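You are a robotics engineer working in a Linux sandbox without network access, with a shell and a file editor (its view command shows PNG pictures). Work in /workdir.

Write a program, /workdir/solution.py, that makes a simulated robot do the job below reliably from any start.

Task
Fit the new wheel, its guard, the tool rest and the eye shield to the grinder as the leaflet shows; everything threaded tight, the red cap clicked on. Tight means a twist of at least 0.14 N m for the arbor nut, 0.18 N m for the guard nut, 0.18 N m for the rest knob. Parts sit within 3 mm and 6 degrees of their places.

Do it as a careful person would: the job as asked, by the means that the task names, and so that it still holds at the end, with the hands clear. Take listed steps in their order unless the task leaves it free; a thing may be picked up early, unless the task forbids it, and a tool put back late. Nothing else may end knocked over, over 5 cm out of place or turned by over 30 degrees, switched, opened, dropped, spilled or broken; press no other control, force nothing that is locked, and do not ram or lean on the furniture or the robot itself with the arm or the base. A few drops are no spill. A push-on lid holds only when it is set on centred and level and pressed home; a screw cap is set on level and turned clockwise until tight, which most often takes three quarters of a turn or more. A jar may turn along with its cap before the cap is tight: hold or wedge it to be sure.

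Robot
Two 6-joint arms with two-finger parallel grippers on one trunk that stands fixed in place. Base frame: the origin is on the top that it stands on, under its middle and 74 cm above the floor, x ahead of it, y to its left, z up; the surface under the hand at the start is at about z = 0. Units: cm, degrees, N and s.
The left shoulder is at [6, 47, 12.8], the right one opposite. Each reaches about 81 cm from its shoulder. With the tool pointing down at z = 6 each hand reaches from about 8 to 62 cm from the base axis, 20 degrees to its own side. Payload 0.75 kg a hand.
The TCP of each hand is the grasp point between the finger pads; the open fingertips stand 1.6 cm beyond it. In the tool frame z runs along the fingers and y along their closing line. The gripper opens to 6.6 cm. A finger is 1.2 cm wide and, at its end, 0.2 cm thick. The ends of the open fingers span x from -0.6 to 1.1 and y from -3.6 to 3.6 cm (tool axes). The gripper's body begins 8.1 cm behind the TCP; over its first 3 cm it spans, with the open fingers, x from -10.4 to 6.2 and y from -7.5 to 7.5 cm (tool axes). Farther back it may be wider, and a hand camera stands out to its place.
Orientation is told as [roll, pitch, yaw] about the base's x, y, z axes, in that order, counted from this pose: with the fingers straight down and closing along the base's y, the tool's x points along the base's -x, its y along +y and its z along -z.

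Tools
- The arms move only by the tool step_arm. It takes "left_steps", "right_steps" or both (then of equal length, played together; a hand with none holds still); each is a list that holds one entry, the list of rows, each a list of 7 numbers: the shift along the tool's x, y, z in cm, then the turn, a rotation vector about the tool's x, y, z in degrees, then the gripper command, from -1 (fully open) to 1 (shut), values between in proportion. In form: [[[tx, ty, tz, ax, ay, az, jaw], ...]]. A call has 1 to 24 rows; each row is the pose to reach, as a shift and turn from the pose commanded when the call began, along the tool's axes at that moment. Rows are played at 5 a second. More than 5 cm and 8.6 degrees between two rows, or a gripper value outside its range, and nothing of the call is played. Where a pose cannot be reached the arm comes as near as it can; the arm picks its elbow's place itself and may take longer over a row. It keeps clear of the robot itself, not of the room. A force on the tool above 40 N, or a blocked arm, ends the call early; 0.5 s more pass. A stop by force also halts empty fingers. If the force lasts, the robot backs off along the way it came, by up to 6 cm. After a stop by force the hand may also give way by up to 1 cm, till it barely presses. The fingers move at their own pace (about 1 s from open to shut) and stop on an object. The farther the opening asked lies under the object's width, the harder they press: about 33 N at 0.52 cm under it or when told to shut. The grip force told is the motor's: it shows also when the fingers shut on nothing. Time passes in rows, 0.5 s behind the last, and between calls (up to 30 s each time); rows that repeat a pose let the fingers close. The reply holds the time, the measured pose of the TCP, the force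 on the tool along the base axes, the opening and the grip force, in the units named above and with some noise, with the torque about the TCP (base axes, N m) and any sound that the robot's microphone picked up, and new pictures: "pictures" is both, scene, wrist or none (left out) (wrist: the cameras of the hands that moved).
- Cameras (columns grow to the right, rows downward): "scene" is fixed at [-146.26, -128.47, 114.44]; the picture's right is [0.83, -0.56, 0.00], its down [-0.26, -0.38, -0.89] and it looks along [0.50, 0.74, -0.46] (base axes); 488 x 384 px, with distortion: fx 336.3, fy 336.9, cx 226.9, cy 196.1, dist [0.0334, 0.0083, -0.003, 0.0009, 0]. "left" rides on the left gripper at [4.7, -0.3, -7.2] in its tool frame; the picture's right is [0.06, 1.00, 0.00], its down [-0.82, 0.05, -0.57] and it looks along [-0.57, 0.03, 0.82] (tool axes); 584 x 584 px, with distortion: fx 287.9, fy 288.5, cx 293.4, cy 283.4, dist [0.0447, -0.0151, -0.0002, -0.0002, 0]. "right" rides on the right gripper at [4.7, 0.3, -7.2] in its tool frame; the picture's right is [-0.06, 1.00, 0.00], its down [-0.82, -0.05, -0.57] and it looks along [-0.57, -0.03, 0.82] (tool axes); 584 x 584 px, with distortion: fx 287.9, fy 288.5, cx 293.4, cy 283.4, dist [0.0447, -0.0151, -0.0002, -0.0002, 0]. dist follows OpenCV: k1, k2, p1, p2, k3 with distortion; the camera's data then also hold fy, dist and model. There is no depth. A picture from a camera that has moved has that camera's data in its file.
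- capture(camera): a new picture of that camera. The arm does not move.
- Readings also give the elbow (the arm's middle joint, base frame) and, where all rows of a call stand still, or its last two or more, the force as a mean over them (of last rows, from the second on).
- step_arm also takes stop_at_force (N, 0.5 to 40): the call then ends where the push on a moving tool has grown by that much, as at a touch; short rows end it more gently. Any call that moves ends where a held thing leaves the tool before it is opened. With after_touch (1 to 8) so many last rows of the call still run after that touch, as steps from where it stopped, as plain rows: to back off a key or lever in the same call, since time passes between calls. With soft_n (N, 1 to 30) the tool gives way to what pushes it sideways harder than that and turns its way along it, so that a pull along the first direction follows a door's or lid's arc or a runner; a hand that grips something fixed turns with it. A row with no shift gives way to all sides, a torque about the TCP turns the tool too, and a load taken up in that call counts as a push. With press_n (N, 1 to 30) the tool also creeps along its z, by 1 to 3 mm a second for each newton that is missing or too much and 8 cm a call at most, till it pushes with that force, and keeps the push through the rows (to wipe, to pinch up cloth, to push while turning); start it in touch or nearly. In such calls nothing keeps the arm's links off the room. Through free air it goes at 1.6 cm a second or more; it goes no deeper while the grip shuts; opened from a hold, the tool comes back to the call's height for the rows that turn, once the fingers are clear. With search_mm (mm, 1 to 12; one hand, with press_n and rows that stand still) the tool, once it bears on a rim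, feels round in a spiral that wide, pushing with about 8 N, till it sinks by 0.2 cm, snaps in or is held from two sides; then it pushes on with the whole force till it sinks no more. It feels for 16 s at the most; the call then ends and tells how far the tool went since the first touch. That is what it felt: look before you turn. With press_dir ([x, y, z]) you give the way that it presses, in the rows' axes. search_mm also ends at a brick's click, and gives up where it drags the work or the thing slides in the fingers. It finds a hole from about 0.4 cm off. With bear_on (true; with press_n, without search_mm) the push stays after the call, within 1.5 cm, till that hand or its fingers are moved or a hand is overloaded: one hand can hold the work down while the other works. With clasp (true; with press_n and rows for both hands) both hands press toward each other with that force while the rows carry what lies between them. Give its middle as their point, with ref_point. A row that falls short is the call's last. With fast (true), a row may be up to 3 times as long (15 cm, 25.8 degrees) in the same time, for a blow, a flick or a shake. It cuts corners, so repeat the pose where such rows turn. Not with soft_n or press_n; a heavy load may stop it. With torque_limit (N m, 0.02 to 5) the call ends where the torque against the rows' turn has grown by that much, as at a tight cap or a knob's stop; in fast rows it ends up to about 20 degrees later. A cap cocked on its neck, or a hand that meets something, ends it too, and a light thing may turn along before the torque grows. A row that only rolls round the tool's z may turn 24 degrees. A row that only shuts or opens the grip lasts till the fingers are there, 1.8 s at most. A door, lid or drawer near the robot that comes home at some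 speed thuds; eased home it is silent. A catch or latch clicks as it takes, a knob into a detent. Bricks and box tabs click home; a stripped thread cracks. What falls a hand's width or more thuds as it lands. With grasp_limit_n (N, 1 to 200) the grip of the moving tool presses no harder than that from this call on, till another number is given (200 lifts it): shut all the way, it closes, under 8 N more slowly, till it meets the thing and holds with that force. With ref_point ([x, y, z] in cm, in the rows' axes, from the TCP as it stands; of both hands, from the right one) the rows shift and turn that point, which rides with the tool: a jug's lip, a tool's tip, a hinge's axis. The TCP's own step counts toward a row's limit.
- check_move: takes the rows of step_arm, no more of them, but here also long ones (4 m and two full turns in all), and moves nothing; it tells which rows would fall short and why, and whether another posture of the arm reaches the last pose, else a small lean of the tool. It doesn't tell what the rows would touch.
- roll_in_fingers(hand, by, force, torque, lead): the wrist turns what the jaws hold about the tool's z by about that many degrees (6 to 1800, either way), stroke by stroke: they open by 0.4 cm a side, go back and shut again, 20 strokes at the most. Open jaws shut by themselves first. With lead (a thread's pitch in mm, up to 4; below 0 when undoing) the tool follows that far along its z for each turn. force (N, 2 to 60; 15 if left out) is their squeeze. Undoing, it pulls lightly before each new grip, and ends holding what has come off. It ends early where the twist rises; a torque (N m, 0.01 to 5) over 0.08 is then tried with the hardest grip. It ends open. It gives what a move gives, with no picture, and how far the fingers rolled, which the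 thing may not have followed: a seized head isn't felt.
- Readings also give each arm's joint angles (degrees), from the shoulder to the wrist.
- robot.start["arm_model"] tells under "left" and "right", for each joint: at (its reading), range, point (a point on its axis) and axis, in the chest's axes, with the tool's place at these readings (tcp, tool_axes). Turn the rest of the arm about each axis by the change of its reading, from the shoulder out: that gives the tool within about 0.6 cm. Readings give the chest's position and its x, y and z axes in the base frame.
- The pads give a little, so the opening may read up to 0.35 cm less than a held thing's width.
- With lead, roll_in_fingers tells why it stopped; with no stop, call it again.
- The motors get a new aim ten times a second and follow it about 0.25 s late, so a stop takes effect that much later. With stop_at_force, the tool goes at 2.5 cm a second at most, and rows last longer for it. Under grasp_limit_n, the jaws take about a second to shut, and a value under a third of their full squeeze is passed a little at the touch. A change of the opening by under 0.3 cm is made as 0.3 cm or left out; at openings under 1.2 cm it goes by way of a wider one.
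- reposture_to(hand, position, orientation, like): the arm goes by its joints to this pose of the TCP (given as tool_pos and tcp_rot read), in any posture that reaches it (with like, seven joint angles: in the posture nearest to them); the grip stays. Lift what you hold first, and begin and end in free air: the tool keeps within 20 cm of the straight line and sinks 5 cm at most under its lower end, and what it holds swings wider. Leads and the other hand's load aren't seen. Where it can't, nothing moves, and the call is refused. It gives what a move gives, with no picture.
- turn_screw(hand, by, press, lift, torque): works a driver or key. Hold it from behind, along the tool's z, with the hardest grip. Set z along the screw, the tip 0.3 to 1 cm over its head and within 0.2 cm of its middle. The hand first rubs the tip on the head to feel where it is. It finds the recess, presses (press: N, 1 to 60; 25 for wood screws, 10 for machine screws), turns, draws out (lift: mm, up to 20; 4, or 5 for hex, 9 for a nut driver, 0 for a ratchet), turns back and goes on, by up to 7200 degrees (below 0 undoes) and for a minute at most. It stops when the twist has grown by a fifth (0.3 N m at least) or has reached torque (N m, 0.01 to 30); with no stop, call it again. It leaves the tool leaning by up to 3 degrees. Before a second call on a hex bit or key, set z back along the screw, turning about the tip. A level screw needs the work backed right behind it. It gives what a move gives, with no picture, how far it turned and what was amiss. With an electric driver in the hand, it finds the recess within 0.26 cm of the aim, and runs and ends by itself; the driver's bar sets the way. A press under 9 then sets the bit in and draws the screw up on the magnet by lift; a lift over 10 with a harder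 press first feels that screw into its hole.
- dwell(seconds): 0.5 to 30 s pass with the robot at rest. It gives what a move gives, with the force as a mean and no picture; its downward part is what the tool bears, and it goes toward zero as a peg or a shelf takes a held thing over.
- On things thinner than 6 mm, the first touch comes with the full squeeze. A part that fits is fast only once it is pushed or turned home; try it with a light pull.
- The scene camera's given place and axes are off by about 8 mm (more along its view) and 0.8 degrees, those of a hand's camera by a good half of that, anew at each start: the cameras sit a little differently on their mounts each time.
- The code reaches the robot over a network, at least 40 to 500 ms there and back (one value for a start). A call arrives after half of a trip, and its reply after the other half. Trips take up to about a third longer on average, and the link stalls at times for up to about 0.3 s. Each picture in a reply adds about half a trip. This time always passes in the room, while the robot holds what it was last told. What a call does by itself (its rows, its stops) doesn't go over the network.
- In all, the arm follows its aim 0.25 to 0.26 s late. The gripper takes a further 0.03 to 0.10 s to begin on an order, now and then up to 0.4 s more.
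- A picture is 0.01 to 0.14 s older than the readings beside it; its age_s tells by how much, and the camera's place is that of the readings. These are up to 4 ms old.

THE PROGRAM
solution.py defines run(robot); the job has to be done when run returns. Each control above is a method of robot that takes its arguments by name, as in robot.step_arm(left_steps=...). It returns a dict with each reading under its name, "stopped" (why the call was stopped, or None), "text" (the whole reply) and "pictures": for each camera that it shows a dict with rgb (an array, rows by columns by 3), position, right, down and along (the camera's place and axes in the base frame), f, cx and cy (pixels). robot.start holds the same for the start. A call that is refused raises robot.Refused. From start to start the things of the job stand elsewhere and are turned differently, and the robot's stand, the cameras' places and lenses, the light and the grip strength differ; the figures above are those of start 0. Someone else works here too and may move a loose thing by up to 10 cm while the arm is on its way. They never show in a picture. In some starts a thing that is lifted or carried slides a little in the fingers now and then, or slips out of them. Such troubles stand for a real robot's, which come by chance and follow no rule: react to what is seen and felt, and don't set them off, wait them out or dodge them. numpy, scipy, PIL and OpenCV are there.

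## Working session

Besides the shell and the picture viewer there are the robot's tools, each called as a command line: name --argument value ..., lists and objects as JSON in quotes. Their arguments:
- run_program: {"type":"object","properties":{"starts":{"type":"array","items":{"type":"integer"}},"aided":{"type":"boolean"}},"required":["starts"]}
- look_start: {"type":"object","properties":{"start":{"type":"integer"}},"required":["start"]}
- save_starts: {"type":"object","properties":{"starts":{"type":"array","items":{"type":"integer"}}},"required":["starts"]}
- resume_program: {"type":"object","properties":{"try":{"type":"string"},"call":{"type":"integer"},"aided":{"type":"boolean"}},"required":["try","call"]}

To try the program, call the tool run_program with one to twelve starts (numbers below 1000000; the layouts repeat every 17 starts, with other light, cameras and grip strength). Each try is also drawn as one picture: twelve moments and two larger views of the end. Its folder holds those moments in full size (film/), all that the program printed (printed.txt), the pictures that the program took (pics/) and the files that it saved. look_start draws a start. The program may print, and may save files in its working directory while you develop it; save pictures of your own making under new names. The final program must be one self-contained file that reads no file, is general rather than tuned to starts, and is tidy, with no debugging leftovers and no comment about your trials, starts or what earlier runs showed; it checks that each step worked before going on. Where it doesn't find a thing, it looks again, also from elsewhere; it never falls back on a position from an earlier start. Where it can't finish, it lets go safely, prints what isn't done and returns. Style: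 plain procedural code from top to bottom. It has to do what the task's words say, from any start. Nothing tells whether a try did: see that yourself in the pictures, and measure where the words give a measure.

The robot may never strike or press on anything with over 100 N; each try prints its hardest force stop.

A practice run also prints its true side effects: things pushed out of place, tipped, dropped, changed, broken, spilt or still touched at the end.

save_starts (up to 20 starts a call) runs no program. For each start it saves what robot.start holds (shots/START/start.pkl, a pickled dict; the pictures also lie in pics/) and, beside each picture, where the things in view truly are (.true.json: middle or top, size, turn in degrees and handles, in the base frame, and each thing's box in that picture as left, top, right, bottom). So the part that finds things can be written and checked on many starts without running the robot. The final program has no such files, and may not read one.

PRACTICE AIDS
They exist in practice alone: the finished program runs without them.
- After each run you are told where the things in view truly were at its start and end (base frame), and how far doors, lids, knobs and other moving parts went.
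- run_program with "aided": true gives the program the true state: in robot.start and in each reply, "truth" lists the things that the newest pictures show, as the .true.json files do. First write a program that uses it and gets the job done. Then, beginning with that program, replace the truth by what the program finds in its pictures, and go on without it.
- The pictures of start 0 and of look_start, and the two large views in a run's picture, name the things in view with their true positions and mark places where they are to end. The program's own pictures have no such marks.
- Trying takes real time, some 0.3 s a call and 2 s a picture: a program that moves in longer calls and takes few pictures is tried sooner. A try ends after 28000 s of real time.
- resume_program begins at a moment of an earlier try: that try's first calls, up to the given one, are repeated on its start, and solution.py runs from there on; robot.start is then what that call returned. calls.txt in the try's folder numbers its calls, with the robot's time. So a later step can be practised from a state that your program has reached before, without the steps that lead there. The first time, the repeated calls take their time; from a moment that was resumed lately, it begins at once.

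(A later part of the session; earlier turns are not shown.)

```bash
cd /workdir && cat runs/008_start0/out.txt
```

```text
descent rows 1
[[ 0.36  0.36  0.3   0.34  0.33  0.32  0.38  0.43  0.4   0.38  0.4   0.36  0.4   0.36  0.38  0.4 ]
 [-0.06 -0.07 -0.04 -0.06 -0.04 -0.05 -0.04 -0.01 -0.02 -0.02 -0.02 -0.02 -0.02 -0.02 -0.03 -0.02]
 [-1.44 -1.58 -1.56 -1.58 -1.63 -1.6  -1.55 -1.48 -1.55 -1.73 -1.57 -1.63 -1.58 -1.61 -1.55 -1.47]]
descent rows 3
[[ 0.36  0.4   0.43  0.42  0.39  0.38  0.39  0.38  0.37  0.34  0.32  0.33  0.35  0.36  0.25  0.25]
 [-0.05 -0.01 -0.05  0.01 -0.01 -0.02 -0.    0.01 -0.02 -0.    0.   -0.    0.03  0.01  0.02  0.02]
 [-1.6  -1.62 -1.58 -1.56 -1.64 -1.65 -1.68 -1.67 -1.7  -1.72 -1.65 -1.47 -1.47 -1.49 -1.71 -1.6 ]]
descent .5
[[ 0.39  0.39  0.36  0.27  0.33  0.36]
 [ 0.05  0.02  0.02  0.03  0.01 -0.01]
 [-1.72 -1.7  -1.67 -1.65 -1.56 -1.59]]
joint 0 lag0 [-0.08 -2.01  0.5  -0.03 -0.83  0.16]
[[  0   6  12  18  24  30  36  42  48  54  60  66  72  78  78  72  66  60  54  48  42  36  30  24  18  12   6   0  -6 -12 -18 -24 -30]
 [ -1  -2  -2   0   3   9  26  31  39  40  39  51  52  67  68  70  69  69  66  63  42  36  28  27  26  25  14  13  12  -3  -8 -20 -23]
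 [ -5  -9 -11 -12 -19 -22 -21 -27 -31 -34 -36 -38 -40 -41 -43 -47 -51 -53 -55 -59 -61 -63 -66 -69 -68 -69 -70 -71 -72 -73 -76 -78 -79]
 [  5   9   8   7  17  18  17  18  18  16  15  18  18  15  14  16  16  16  15  19  16  15   9  -2 -10 -10 -11 -11 -12 -14 -11 -12 -12]
 [  0  -1  -1   0   1   0 -10 -18 -18  -8  -8  -7  -7  -8  -8  -8  -8  -8  -9  -7   2   1  11   0   0   0   2   2   2   0   2   2  -1]
 [ -2  -1  -3  -2 -12 -10 -13 -13 -11 -12 -11 -14 -13 -14 -14 -14 -13 -12 -12 -11 -14 -13  -9   8   9   9   9  10   8   8   7   8   8]
 [  0   2   2   2   1   2  12  21  23   3   3   3   3   4   2   3   3   3   4   3  -9 -18 -28  -6  -6  -6  -7  -7  -7  -6  -7 -17   4]]
joint 2 lag0 [ 0.05 -2.02  0.92 -0.02 -1.11 -0.05]
[[  0   6  12  18  24  30  36  42  48  54  60  66  72  78  78  72  66  60  54  48  42  36  30  24  18  12   6   0  -6 -12 -18 -24 -30]
 [  0   0   3   4   3   4   5   3   4   3   0  -6  -6  -6  -6  -6  -7  -7  -4  -4  -4  -4  -3  -1  -2  -1  -1   0   1   1   1   0   1]
 [ -5  -7 -12 -12 -14 -21 -24 -27 -31 -34 -40 -42 -44 -44 -48 -50 -51 -53 -59 -60 -63 -64 -66 -64 -68 -71 -72 -74 -76 -77 -80 -82 -85]
 [  9   9  27  39  60  87  91 118 120 120 111 110 109 109 116 119 120 120 119 111 110 109 107 101  82  79  76  79  78  70  68  61  58]
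 [  0   0  -7  -7  -7  -6  -6  -7  21  22  21  24  24  24  24  24  24  24  25  25  25  25  25  26  23  23  23  23  23  23  23  23  24]
 [ -8  -7 -22 -31 -48 -63 -68 -89 -89 -88 -30 -29 -30 -30 -35 -40 -40 -39 -33 -30 -38 -38 -40 -37 -40 -32 -53 -59 -60 -52 -51 -48 -40]
 [  0   0   1   1   1   2   2   1 -40 -47 -48 -49 -49 -49 -47 -47 -47 -47 -49 -49 -49 -49 -49 -48 -48 -48 -48 -48 -48 -48 -48 -48 -48]]
joint 3 lag0 [ 0.04 -1.71  0.01 -0.26 -0.62  0.42]
[[  0   6  12  18  24  30  36  42  48  54  60  66  72  78  78  72  66  60  54  48  42  36  30  24  18  12   6   0  -6 -12 -18 -24 -30]
 [  0   0  -2  -1   0   1   1   5   6   4   3   3   4   5   5   4   4   4   4   3   1  -2  -4  -4  -1  -1  -2  -1  -3  -1  -1  -2  -3]
 [ -4  -8 -12 -13 -17 -20 -22 -22 -27 -31 -33 -37 -37 -42 -43 -47 -48 -51 -50 -52 -54 -58 -61 -61 -62 -64 -65 -63 -64 -68 -71 -70 -72]
 [  6   9   6  -1   0  -1  -4 -11 -10 -11 -11  -9  -9  -1  -1   2  -1  -3  -8 -10 -11  -9 -11 -18 -22 -24 -25 -26 -30 -28 -23 -22 -19]
 [  0   0  -1   0   0   0   0   0   0  50  49  49  49  49  49  50  50  49  48  49  49  50  27  25  18  18  19  19  -4 -11 -12 -12 -13]
 [ -2  -2  -3   0  -2  -2  -3  -1  -1   0  -1  -1  -1 -10  -9 -10 -11 -11  -9  -9 -10 -11 -10  -7  -2  -2  -2  -4   0   0  -3  -3  -8]
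 [  0   0   0   0   0   0   0   8   9  -1  -1  -1   9   9   9   1   1   9   9   1   1   0   7   7   8   8   0   0   7   8   1   0   0]]
joint 4 lag0 [ 0.07 -1.79  0.03 -0.13 -0.5   0.42]
[[  0   6  12  18  24  30  36  42  48  54  60  66  72  78  78  72  66  60  54  48  42  36  30  24  18  12   6   0  -6 -12 -18 -24 -30]
 [  2   3   2   3   3   3   3   4   4   2   5   4   4   3   2   2   1   2   2   3   3   4   4   4   2   4   4   5   5   7   7   5   5]
 [ -3  -7  -9  -9 -17 -18 -23 -28 -32 -31 -36 -40 -42 -44 -46 -49 -50 -51 -53 -56 -55 -58 -60 -64 -68 -70 -70 -69 -67 -68 -70 -74 -76]
 [  3   6  11   1   1   2   8  12  17  19   2  -2  -3  -3  -5  -6  -7 -13 -18 -20   4  11  11  11   5 -10 -21 -23 -28 -28 -23 -20 -17]
 [ -7  -7   1   1   1   1   1   1   1   1   1   1   1   1   1   0   0   1   1   1   1   1   1   1   0   1   1   1  -6  -6  -6   1   1]
 [ -5  -5   2  10  10  12  11  11   9  10  70  69  70  70  72  73  74  77  79  80  31  29  30  29  35  32  39  38   2   1  -2  -3  -9]
 [  1  -1  -2  -2  -2  -2  -2  -1  -1  -2  -1  -1  -2  -2  -2  -2  -2  -2  -2  -2  -2  -1  -1  -1  -2  -2  -2  -1  -1   0   0  -1  -1]]
```

```bash
cd /workdir && ls -la . src dev && wc -l src/* && cat dev/build.sh
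```

```text
.:
total 76
drwxr-xr-x  9 agent agent  4096 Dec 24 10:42 .
drwxr-xr-x 22 root  root   4096 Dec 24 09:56 ..
drwxr-xr-x  2 agent agent  4096 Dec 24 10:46 __pycache__
drwxr-xr-x  2 agent agent  4096 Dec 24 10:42 dev
drwxr-xr-x  2 agent agent  4096 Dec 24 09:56 pics
drwxr-xr-x 27 agent agent  4096 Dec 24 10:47 runs
drwxr-xr-x 19 agent agent  4096 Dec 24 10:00 shots
-rw-r--r--  1 agent agent 35456 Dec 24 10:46 solution.py
drwxr-xr-x  2 agent agent  4096 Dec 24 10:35 src
drwxr-xr-x  3 agent agent  4096 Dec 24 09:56 start0

dev:
total 208
drwxr-xr-x 2 agent agent  4096 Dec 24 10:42 .
drwxr-xr-x 9 agent agent  4096 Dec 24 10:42 ..
-rw-r--r-- 1 agent agent  1370 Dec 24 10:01 base0.py
-rwxr-xr-x 1 agent agent   141 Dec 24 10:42 build.sh
-rw-r--r-- 1 agent agent   389 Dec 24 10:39 cal0.pkl
-rw-r--r-- 1 agent agent   389 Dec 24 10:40 cal1.pkl
-rw-r--r-- 1 agent agent   389 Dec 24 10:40 cal10.pkl
-rw-r--r-- 1 agent agent   389 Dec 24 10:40 cal11.pkl
-rw-r--r-- 1 agent agent   389 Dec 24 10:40 cal12.pkl
-rw-r--r-- 1 agent agent   389 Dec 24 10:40 cal13.pkl
-rw-r--r-- 1 agent agent   389 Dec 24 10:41 cal14.pkl
-rw-r--r-- 1 agent agent   389 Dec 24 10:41 cal15.pkl
-rw-r--r-- 1 agent agent   389 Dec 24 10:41 cal16.pkl
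-rw-r--r-- 1 agent agent   389 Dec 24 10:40 cal2.pkl
-rw-r--r-- 1 agent agent   389 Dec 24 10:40 cal3.pkl
-rw-r--r-- 1 agent agent   389 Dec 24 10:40 cal4.pkl
-rw-r--r-- 1 agent agent   389 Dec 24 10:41 cal5.pkl
-rw-r--r-- 1 agent agent   389 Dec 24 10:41 cal6.pkl
-rw-r--r-- 1 agent agent   389 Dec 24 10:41 cal7.pkl
-rw-r--r-- 1 agent agent   389 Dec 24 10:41 cal8.pkl
-rw-r--r-- 1 agent agent   389 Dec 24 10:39 cal9.pkl
-rw-r--r-- 1 agent agent  1341 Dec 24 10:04 camu.py
-rw-r--r-- 1 agent agent   332 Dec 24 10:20 data.py
-rw-r--r-- 1 agent agent   869 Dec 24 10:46 e1.py
-rw-r--r-- 1 agent agent  2961 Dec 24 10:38 fit_finger.py
-rw-r--r-- 1 agent agent  2260 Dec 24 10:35 fit_grinder.py
-rw-r--r-- 1 agent agent  3811 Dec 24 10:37 fit_parts.py
-rw-r--r-- 1 agent agent  4610 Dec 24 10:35 load.py
-rw-r--r-- 1 agent agent  1376 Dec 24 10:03 mont.py
-rw-r--r-- 1 agent agent  5674 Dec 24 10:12 sfm.py
-rw-r--r-- 1 agent agent 58979 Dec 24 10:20 truth.pkl
-rw-r--r-- 1 agent agent  1558 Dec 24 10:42 x2.py
-rw-r--r-- 1 agent agent  4206 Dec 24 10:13 x_base.py
-rw-r--r-- 1 agent agent  5688 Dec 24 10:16 x_survey.py

src:
total 48
drwxr-xr-x 2 agent agent 4096 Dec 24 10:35 .
drwxr-xr-x 9 agent agent 4096 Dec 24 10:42 ..
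-rw-r--r-- 1 agent agent 5944 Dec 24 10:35 s1_kin.py
-rw-r--r-- 1 agent agent 7262 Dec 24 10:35 s2a_solids.py
-rw-r--r-- 1 agent agent 1428 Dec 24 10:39 s2b_hand.py
-rw-r--r-- 1 agent agent 2767 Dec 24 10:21 s3_cam.py
-rw-r--r-- 1 agent agent 7553 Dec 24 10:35 s3b_fit.py
-rw-r--r-- 1 agent agent 8075 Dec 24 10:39 s4_cal.py
  169 src/s1_kin.py
  128 src/s2a_solids.py
   23 src/s2b_hand.py
   61 src/s3_cam.py
  132 src/s3b_fit.py
  138 src/s4_cal.py
  651 total
#!/bin/sh
# usage: build.sh [extra files...]  -> solution.py
cd /workdir; cat src/s*.py "$@" > solution.py; python -m py_compile solution.py
```

```bash
cd /workdir && cat src/s1_kin.py src/s2a_solids.py src/s2b_hand.py
```

```text
"""Fits wheel, guard, tool rest and eye shield to a bench grinder with two arms.

The arms first look the bench over and calibrate themselves on what they see. Then each part of
the leaflet is found, picked up, measured in the fingers, set on its pin and checked in place.
Lengths are in cm, angles in degrees. A pose is a pair (position, rotation matrix) in the base frame.
"""
import math
import re

import cv2
import numpy as np
from scipy.spatial import ConvexHull
from scipy.spatial.transform import Rotation

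cv2.setNumThreads(1)

# ----------------------------------------------------------------------------- geometry of the arms

HANDS = ('left', 'right')
SHOULDER = {'left': np.array([6., 47., 12.81]), 'right': np.array([6., -47., 12.81])}
ELBOW_OFFSET, UPPER_ARM, FOREARM, HAND_LENGTH = 5.955, 30., 30., 19.98
JOINT_MIN = np.array([-175., -104., 2., -175., -105., -175.])
JOINT_MAX = np.array([175., 70., 178., 175., 126., 175.])
TOOL_DOWN = np.diag([-1., 1., -1.])
WRIST_TO_TOOL = np.array([[0., 0., 1.], [0., 1., 0.], [-1., 0., 0.]])
UP = np.array([0., 0., 1.])
OPEN = 6.6

# Joint offsets (6), shift (3) and turn (3) of the camera on its mount, per arm; found anew in each run.
calibration = {hand: np.zeros(12) for hand in HANDS}


def rot_x(angle):
    c, s = math.cos(math.radians(angle)), math.sin(math.radians(angle))
    return np.array([[1., 0., 0.], [0., c, -s], [0., s, c]])


def rot_y(angle):
    c, s = math.cos(math.radians(angle)), math.sin(math.radians(angle))
    return np.array([[c, 0., s], [0., 1., 0.], [-s, 0., c]])


def rot_z(angle):
    c, s = math.cos(math.radians(angle)), math.sin(math.radians(angle))
    return np.array([[c, -s, 0.], [s, c, 0.], [0., 0., 1.]])


def rot_vec(vector):
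    return cv2.Rodrigues(np.radians(np.asarray(vector, float)))[0]


def vec_of(rotation):
    return Rotation.from_matrix(rotation).as_rotvec(degrees=True)


def wrap(angle):
    return (angle + 180.) % 360. - 180.


def heading(vector):
    return math.degrees(math.atan2(vector[1], vector[0]))


def norm(vector):
    return float(np.linalg.norm(vector))


def compose(a, b):
    return a[0] + a[1] @ b[0], a[1] @ b[1]


def invert(a):
    return -a[1].T @ a[0], a[1].T


def shifted(pose, by):
    return pose[0] + np.asarray(by, float), pose[1]


def upright(x, y, z=0., yaw=0.):
    return np.array([x, y, z], float), rot_z(yaw)


def yaw_of(pose):
    return heading(pose[1][:, 0])


def lean_of(pose):
    return math.degrees(math.acos(min(1., pose[1][2, 2])))


def tool_axes(azimuth, tilt):
    """Fingers closing level, leaning from straight down by tilt toward the azimuth."""
    return rot_z(azimuth) @ rot_y(-tilt) @ TOOL_DOWN


def arm_points(hand, q):
    """Elbow, wrist and tool pose for the six joint angles."""
    waist = rot_z(q[0])
    elbow = SHOULDER[hand] + waist @ rot_y(q[1]) @ (ELBOW_OFFSET, 0., UPPER_ARM)
    forearm = waist @ rot_y(q[1] + q[2] - 90.)
    wrist = elbow + FOREARM * forearm[:, 0]
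    axes = forearm @ rot_x(q[3]) @ rot_y(q[4]) @ rot_x(q[5]) @ WRIST_TO_TOOL
    return elbow, wrist, (wrist + HAND_LENGTH * axes[:, 2], axes)


def forward(hand, q):
    return arm_points(hand, q)[2]


def inverse(hand, pose):
    """Joint angles for a tool pose, elbow up and wrist unflipped; None if it is too far."""
    wrist = pose[0] - HAND_LENGTH * pose[1][:, 2] - SHOULDER[hand]
    upper = math.hypot(ELBOW_OFFSET, UPPER_ARM)
    cosine = (wrist @ wrist - upper ** 2 - FOREARM ** 2) / (2 * upper * FOREARM)
    if abs(cosine) > 1:
        return None
    bend, offset = math.acos(cosine), math.atan2(ELBOW_OFFSET, UPPER_ARM)
    q1 = heading(wrist)
    q2 = math.degrees(math.atan2(math.hypot(wrist[0], wrist[1]), wrist[2]) - offset
                      - math.atan2(FOREARM * math.sin(bend), upper + FOREARM * cosine))
    q3 = math.degrees(bend + offset)
    w = (rot_z(q1) @ rot_y(q2 + q3 - 90.)).T @ pose[1] @ WRIST_TO_TOOL.T
    return np.array([q1, q2, q3, math.degrees(math.atan2(w[1, 0], -w[2, 0])),
                     math.degrees(math.acos(max(-1., min(1., w[0, 0])))), math.degrees(math.atan2(w[0, 1], w[0, 2]))])


def jacobian(hand, q):
    """Tool shift (cm) and turn (degrees), in base axes, for a degree of each joint."""
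    elbow, wrist, (tcp, axes) = arm_points(hand, q)
    across = rot_z(q[0])[:, 1]
    forearm = rot_z(q[0]) @ rot_y(q[1] + q[2] - 90.) @ rot_x(q[3])
    turn = np.array([UP, across, across, forearm[:, 0], forearm[:, 1], axes[:, 2]])
    lever = tcp - np.array([SHOULDER[hand], SHOULDER[hand], elbow, wrist, wrist, wrist])
    return np.vstack([np.radians(np.cross(turn, lever)).T, turn.T])


def pose_error(goal, pose):
    return np.r_[goal[0] - pose[0], vec_of(goal[1] @ pose[1].T)]


def read_joints(reply, hand):
    """The motors' angles, sharpened with the finer reading of the tool's position."""
    q = np.array(reply[hand + '_joint angles'], float)[[0, 1, 3, 4, 5, 6]]
    if hand == 'left':
        q = q * (-1, 1, 1, -1, 1, -1)
    roll, pitch, yaw = reply[hand + '_tcp_rot']
    told = np.array(reply[hand + '_tool_pos'], float), rot_z(yaw) @ rot_y(pitch) @ rot_x(roll) @ TOOL_DOWN
    weight = 1 / np.array([.012, .012, .012, .06, .06, .06])
    system = np.vstack([jacobian(hand, q) * weight[:, None], np.eye(6) / .035])
    return q + np.linalg.lstsq(system, np.r_[pose_error(told, forward(hand, q)) * weight, np.zeros(6)], rcond=None)[0]


def camera_mount(hand, errors):
    """Pose of a hand's camera in its tool frame."""
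    side = 1. if hand == 'right' else -1.
    axes = rot_z(3.43 * side) @ rot_y(-35.11) @ rot_z(90.)
    return np.array([4.73, .29 * side, -7.17]) + errors[6:9], axes @ rot_vec(errors[9:12])


def true_tool(hand, q, errors=None):
    return forward(hand, q + (calibration[hand] if errors is None else errors)[:6])


def true_camera(hand, q, errors=None):
    errors = calibration[hand] if errors is None else errors
    return compose(true_tool(hand, q, errors), camera_mount(hand, errors))




# ----------------------------------------------------------------------------- solids
# A model is a set of upright prisms with points along their edges. A thing is a pair (model, pose).

EDGE_STEP, FIELD_STEP, FIELD_REACH = .1, .08, 4.


def circle(radius, x=0., y=0., first=0., last=360.):
    sides = 20 if radius < .7 else 32 if radius < 3 else 64
    angles = np.radians(np.linspace(first, last, math.ceil(sides * abs(last - first) / 360) + 1))
    return np.c_[x + radius * np.cos(angles), y + radius * np.sin(angles)][:-1 if last - first == 360 else None]


def rectangle(x0, x1, y0, y1):
    return np.array([[x0, y0], [x1, y0], [x1, y1], [x0, y1]], float)


def turned(outline, angle):
    return np.asarray(outline, float) @ rot_z(angle)[:2, :2].T


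def lug(angle, root, root_width, tip, tip_radius):
    """An arm that runs outward at an angle and ends in a round tip."""
    return turned(np.vstack([[root, -root_width / 2], circle(tip_radius, tip, 0., -90., 90.), [root, root_width / 2]]), angle)


def prism(outline, bottom, top, *holes, seen=True):
    """Unseen prisms hide things and get in the way, but their edges are not looked for."""
    loops = [np.asarray(loop, float) for loop in (outline,) + holes]
    loops = [loop if (cv2.contourArea(loop.astype(np.float32), True) > 0) == (i == 0) else loop[::-1] for i, loop in enumerate(loops)]
    return {'loops': loops, 'start': np.vstack(loops), 'end': np.vstack([np.roll(loop, -1, 0) for loop in loops]),
            'low': np.r_[loops[0].min(0), bottom], 'high': np.r_[loops[0].max(0), top], 'seen': seen}


def ring(outer, inner, bottom, top):
    return prism(circle(outer / 2), bottom, top, circle(inner / 2))


def cuts_prism(solid, points, ends):
    """Which of the lines from points to ends pass through the prism."""
    way = ends - points
    rise = np.where(np.abs(way[:, 2]) < 1e-6, 1e-6, way[:, 2])
    at_bottom, at_top = np.clip((solid['low'][2] - points[:, 2]) / rise, 0, 1), np.clip((solid['high'][2] - points[:, 2]) / rise, 0, 1)
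    a, b = points[:, :2] + at_bottom[:, None] * way[:, :2], points[:, :2] + at_top[:, None] * way[:, :2]
    cut = (at_bottom != at_top) & (np.maximum(a, b) > solid['low'][:2]).all(1) & (np.minimum(a, b) < solid['high'][:2]).all(1)
    if cut.any():
        a, u = a[cut], (b - a)[cut] + (1e-6, 1.3e-6)
        across = np.c_[-u[:, 1], u[:, 0]]
        own = (across * a).sum(1)[:, None]
        side_start, side_end = across @ solid['start'].T - own, across @ solid['end'].T - own
        line, edge = np.nonzero((side_start > 0) != (side_end > 0))
        share = side_start[line, edge] / (side_start[line, edge] - side_end[line, edge])
        crossing = solid['start'][edge] + share[:, None] * (solid['end'] - solid['start'])[edge]
        along = ((crossing - a[line]) * u[line]).sum(1) / (u[line] ** 2).sum(1)
        cut[cut] = (np.bincount(line, (along > 0) & (along < 1), len(a)) > 0) | (np.bincount(line, along > 0, len(a)) % 2 == 1)
    return cut


def prism_edges(solid):
    """Rows of point, tangent, the normals of the two faces that meet there, and whether they meet smoothly."""
    rows, bottom, top = [], solid['low'][2], solid['high'][2]
    heights = np.linspace(bottom, top, 2 * max(1, round((top - bottom) / EDGE_STEP + .01)) + 1)[1::2]
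    for loop in solid['loops']:
        sides = np.c_[np.roll(loop, -1, 0) - loop, np.zeros(len(loop))]
        lengths = np.linalg.norm(sides, axis=1)
        tangents = sides / lengths[:, None]
        normals = np.cross(tangents, UP)
        run = np.r_[0, np.cumsum(lengths)]
        spots = np.linspace(0, run[-1], 2 * max(12, round(run[-1] / EDGE_STEP + .01)) + 1)[1::2] - 1e-3
        side = np.searchsorted(run, spots) - 1
        flat = loop[side] + tangents[side, :2] * (spots - run[side])[:, None]
        for height, face in ((bottom, -UP), (top, UP)):
            rows.append(np.c_[flat, np.full(len(flat), height), tangents[side], normals[side], np.tile(face, (len(flat), 1)), np.zeros(len(flat))])
        for corner, normal, before in zip(loop, normals, np.roll(normals, 1, 0)):
            rows.append(np.c_[np.tile(corner, (len(heights), 1)), heights, np.tile(np.r_[UP, normal, before, normal @ before > .85], (len(heights), 1))])
    return np.vstack(rows)


def model(*solids):
    edges = [np.zeros((0, 13))]
    for solid in solids:
        if solid['seen']:
            rows = prism_edges(solid)
            beside = rows[:, :3] + .02 * (rows[:, 6:9] + rows[:, 9:12] * (1, 1, -1))
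            edges.append(rows[~np.any([cuts_prism(other, beside, beside + 1e-4) for other in solids], 0)])
    return {'solids': solids, 'edges': np.vstack(edges),
            'low': np.min([solid['low'] for solid in solids], 0), 'high': np.max([solid['high'] for solid in solids], 0)}


def hidden_by(things, points, eye):
    hidden = np.zeros(len(points), bool)
    for shape, (origin, axes) in things:
        local, local_eye = (points - origin) @ axes, (eye - origin) @ axes
        if len(local) and (np.maximum(local.max(0), local_eye) > shape['low']).all() and (np.minimum(local.min(0), local_eye) < shape['high']).all():
            for solid in shape['solids']:
                hidden |= cuts_prism(solid, local, local_eye)
    return hidden


def outline_field(solid):
    """Signed level distance from the prism's outline, on a grid around it."""
    if 'field' not in solid:
        corner = solid['low'][:2] - FIELD_REACH
        inside = np.zeros(np.ceil((solid['high'][:2] + FIELD_REACH - corner) / FIELD_STEP).astype(int)[::-1] + 2, np.uint8)
        cv2.fillPoly(inside, [np.round((loop - corner) / FIELD_STEP * 16).astype(np.int32) for loop in solid['loops']], 1, shift=4)
        solid['field'] = (cv2.distanceTransform(1 - inside, cv2.DIST_L2, 5) - cv2.distanceTransform(inside, cv2.DIST_L2, 5)) * np.float32(FIELD_STEP)
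    return solid['field']


def distance_to(things, points):
    """Distance of each point from the nearest of the things, up to FIELD_REACH."""
    flat = np.asarray(points, np.float32).reshape(-1, 3)
    x, y, z = flat.T.copy()
    nearest = np.full(len(flat), FIELD_REACH, np.float32)
    for shape, (origin, axes) in things:
        middle, half = origin + axes @ (shape['low'] + shape['high']) / 2, np.abs(axes) @ ((shape['high'] - shape['low']) / 2 + FIELD_REACH)
        middle, half = middle.astype(np.float32), half.astype(np.float32)
        near = np.flatnonzero((np.abs(z - middle[2]) < half[2]) & (np.abs(y - middle[1]) < half[1]) & (np.abs(x - middle[0]) < half[0]))
        local = (flat[near] - origin) @ axes
        for solid in shape['solids'] if len(near) else ():
            close = np.flatnonzero(((local > solid['low'] - FIELD_REACH) & (local < solid['high'] + FIELD_REACH)).all(1))
            cell = ((local[close, :2] - solid['low'][:2] + FIELD_REACH) / FIELD_STEP + .5).astype(int)
            level = outline_field(solid)[cell[:, 1], cell[:, 0]]
            vertical = np.maximum(solid['low'][2] - local[close, 2], local[close, 2] - solid['high'][2])
            distance = np.hypot(np.maximum(level, 0), np.maximum(vertical, 0)) + np.minimum(np.maximum(level, vertical), 0)
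            nearest[near[close]] = np.minimum(nearest[near[close]], distance)
    return nearest.reshape(np.shape(points)[:-1])


# ----------------------------------------------------------------------------- shape of the hand

# Sections of a finger along the tool's z: z, far x, near x, inner y, outer y (from half the opening).
FINGER = np.array([[1.56, -.14, .9, 0., .02], [.5, -.52, 1.14, .1, .41], [-.6, -.91, 1.36, .21, .89], [-1.8, -1.33, 1.6, .33, 1.42],
                   [-3., -1.75, 1.84, .44, 1.95], [-4.2, -2.18, 2.16, .56, 2.31], [-5.4, -2.6, 2.55, .68, 2.7], [-8.1, -2., 2., .8, 2.75]])
FINGER_CORNERS = np.array([[[x, y, z] for x, y in ((far, inner), (near, inner), (near, outer), (far, outer))] for z, far, near, inner, outer in FINGER])
FINGER_FACES = np.unique(ConvexHull(FINGER_CORNERS.reshape(-1, 3)).equations.round(4), axis=0)
FINGERTIP = np.array([.38, 0., 1.56])


def behind_fingers(view, points, margin=.1):
    """Which points the view's own fingers hide."""
    origin, axes = view['tool']
    hidden = np.zeros(len(points), bool)
    for side in (-1, 1):
        ends = (np.vstack([points, view['pose'][0]]) - origin) @ axes * (1, side, 1) - (0, view['opening'] / 2, 0)
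        outside = ends @ FINGER_FACES[:, :3].T + FINGER_FACES[:, 3] - margin
        start, change = outside[:-1], outside[-1] - outside[:-1] + 1e-9
        enters, leaves = np.where(change < 0, -start / change, 0).max(1), np.where(change > 0, -start / change, 1).min(1)
        hidden |= np.maximum(enters, 0) < np.minimum(leaves, 1)
    return hidden
```

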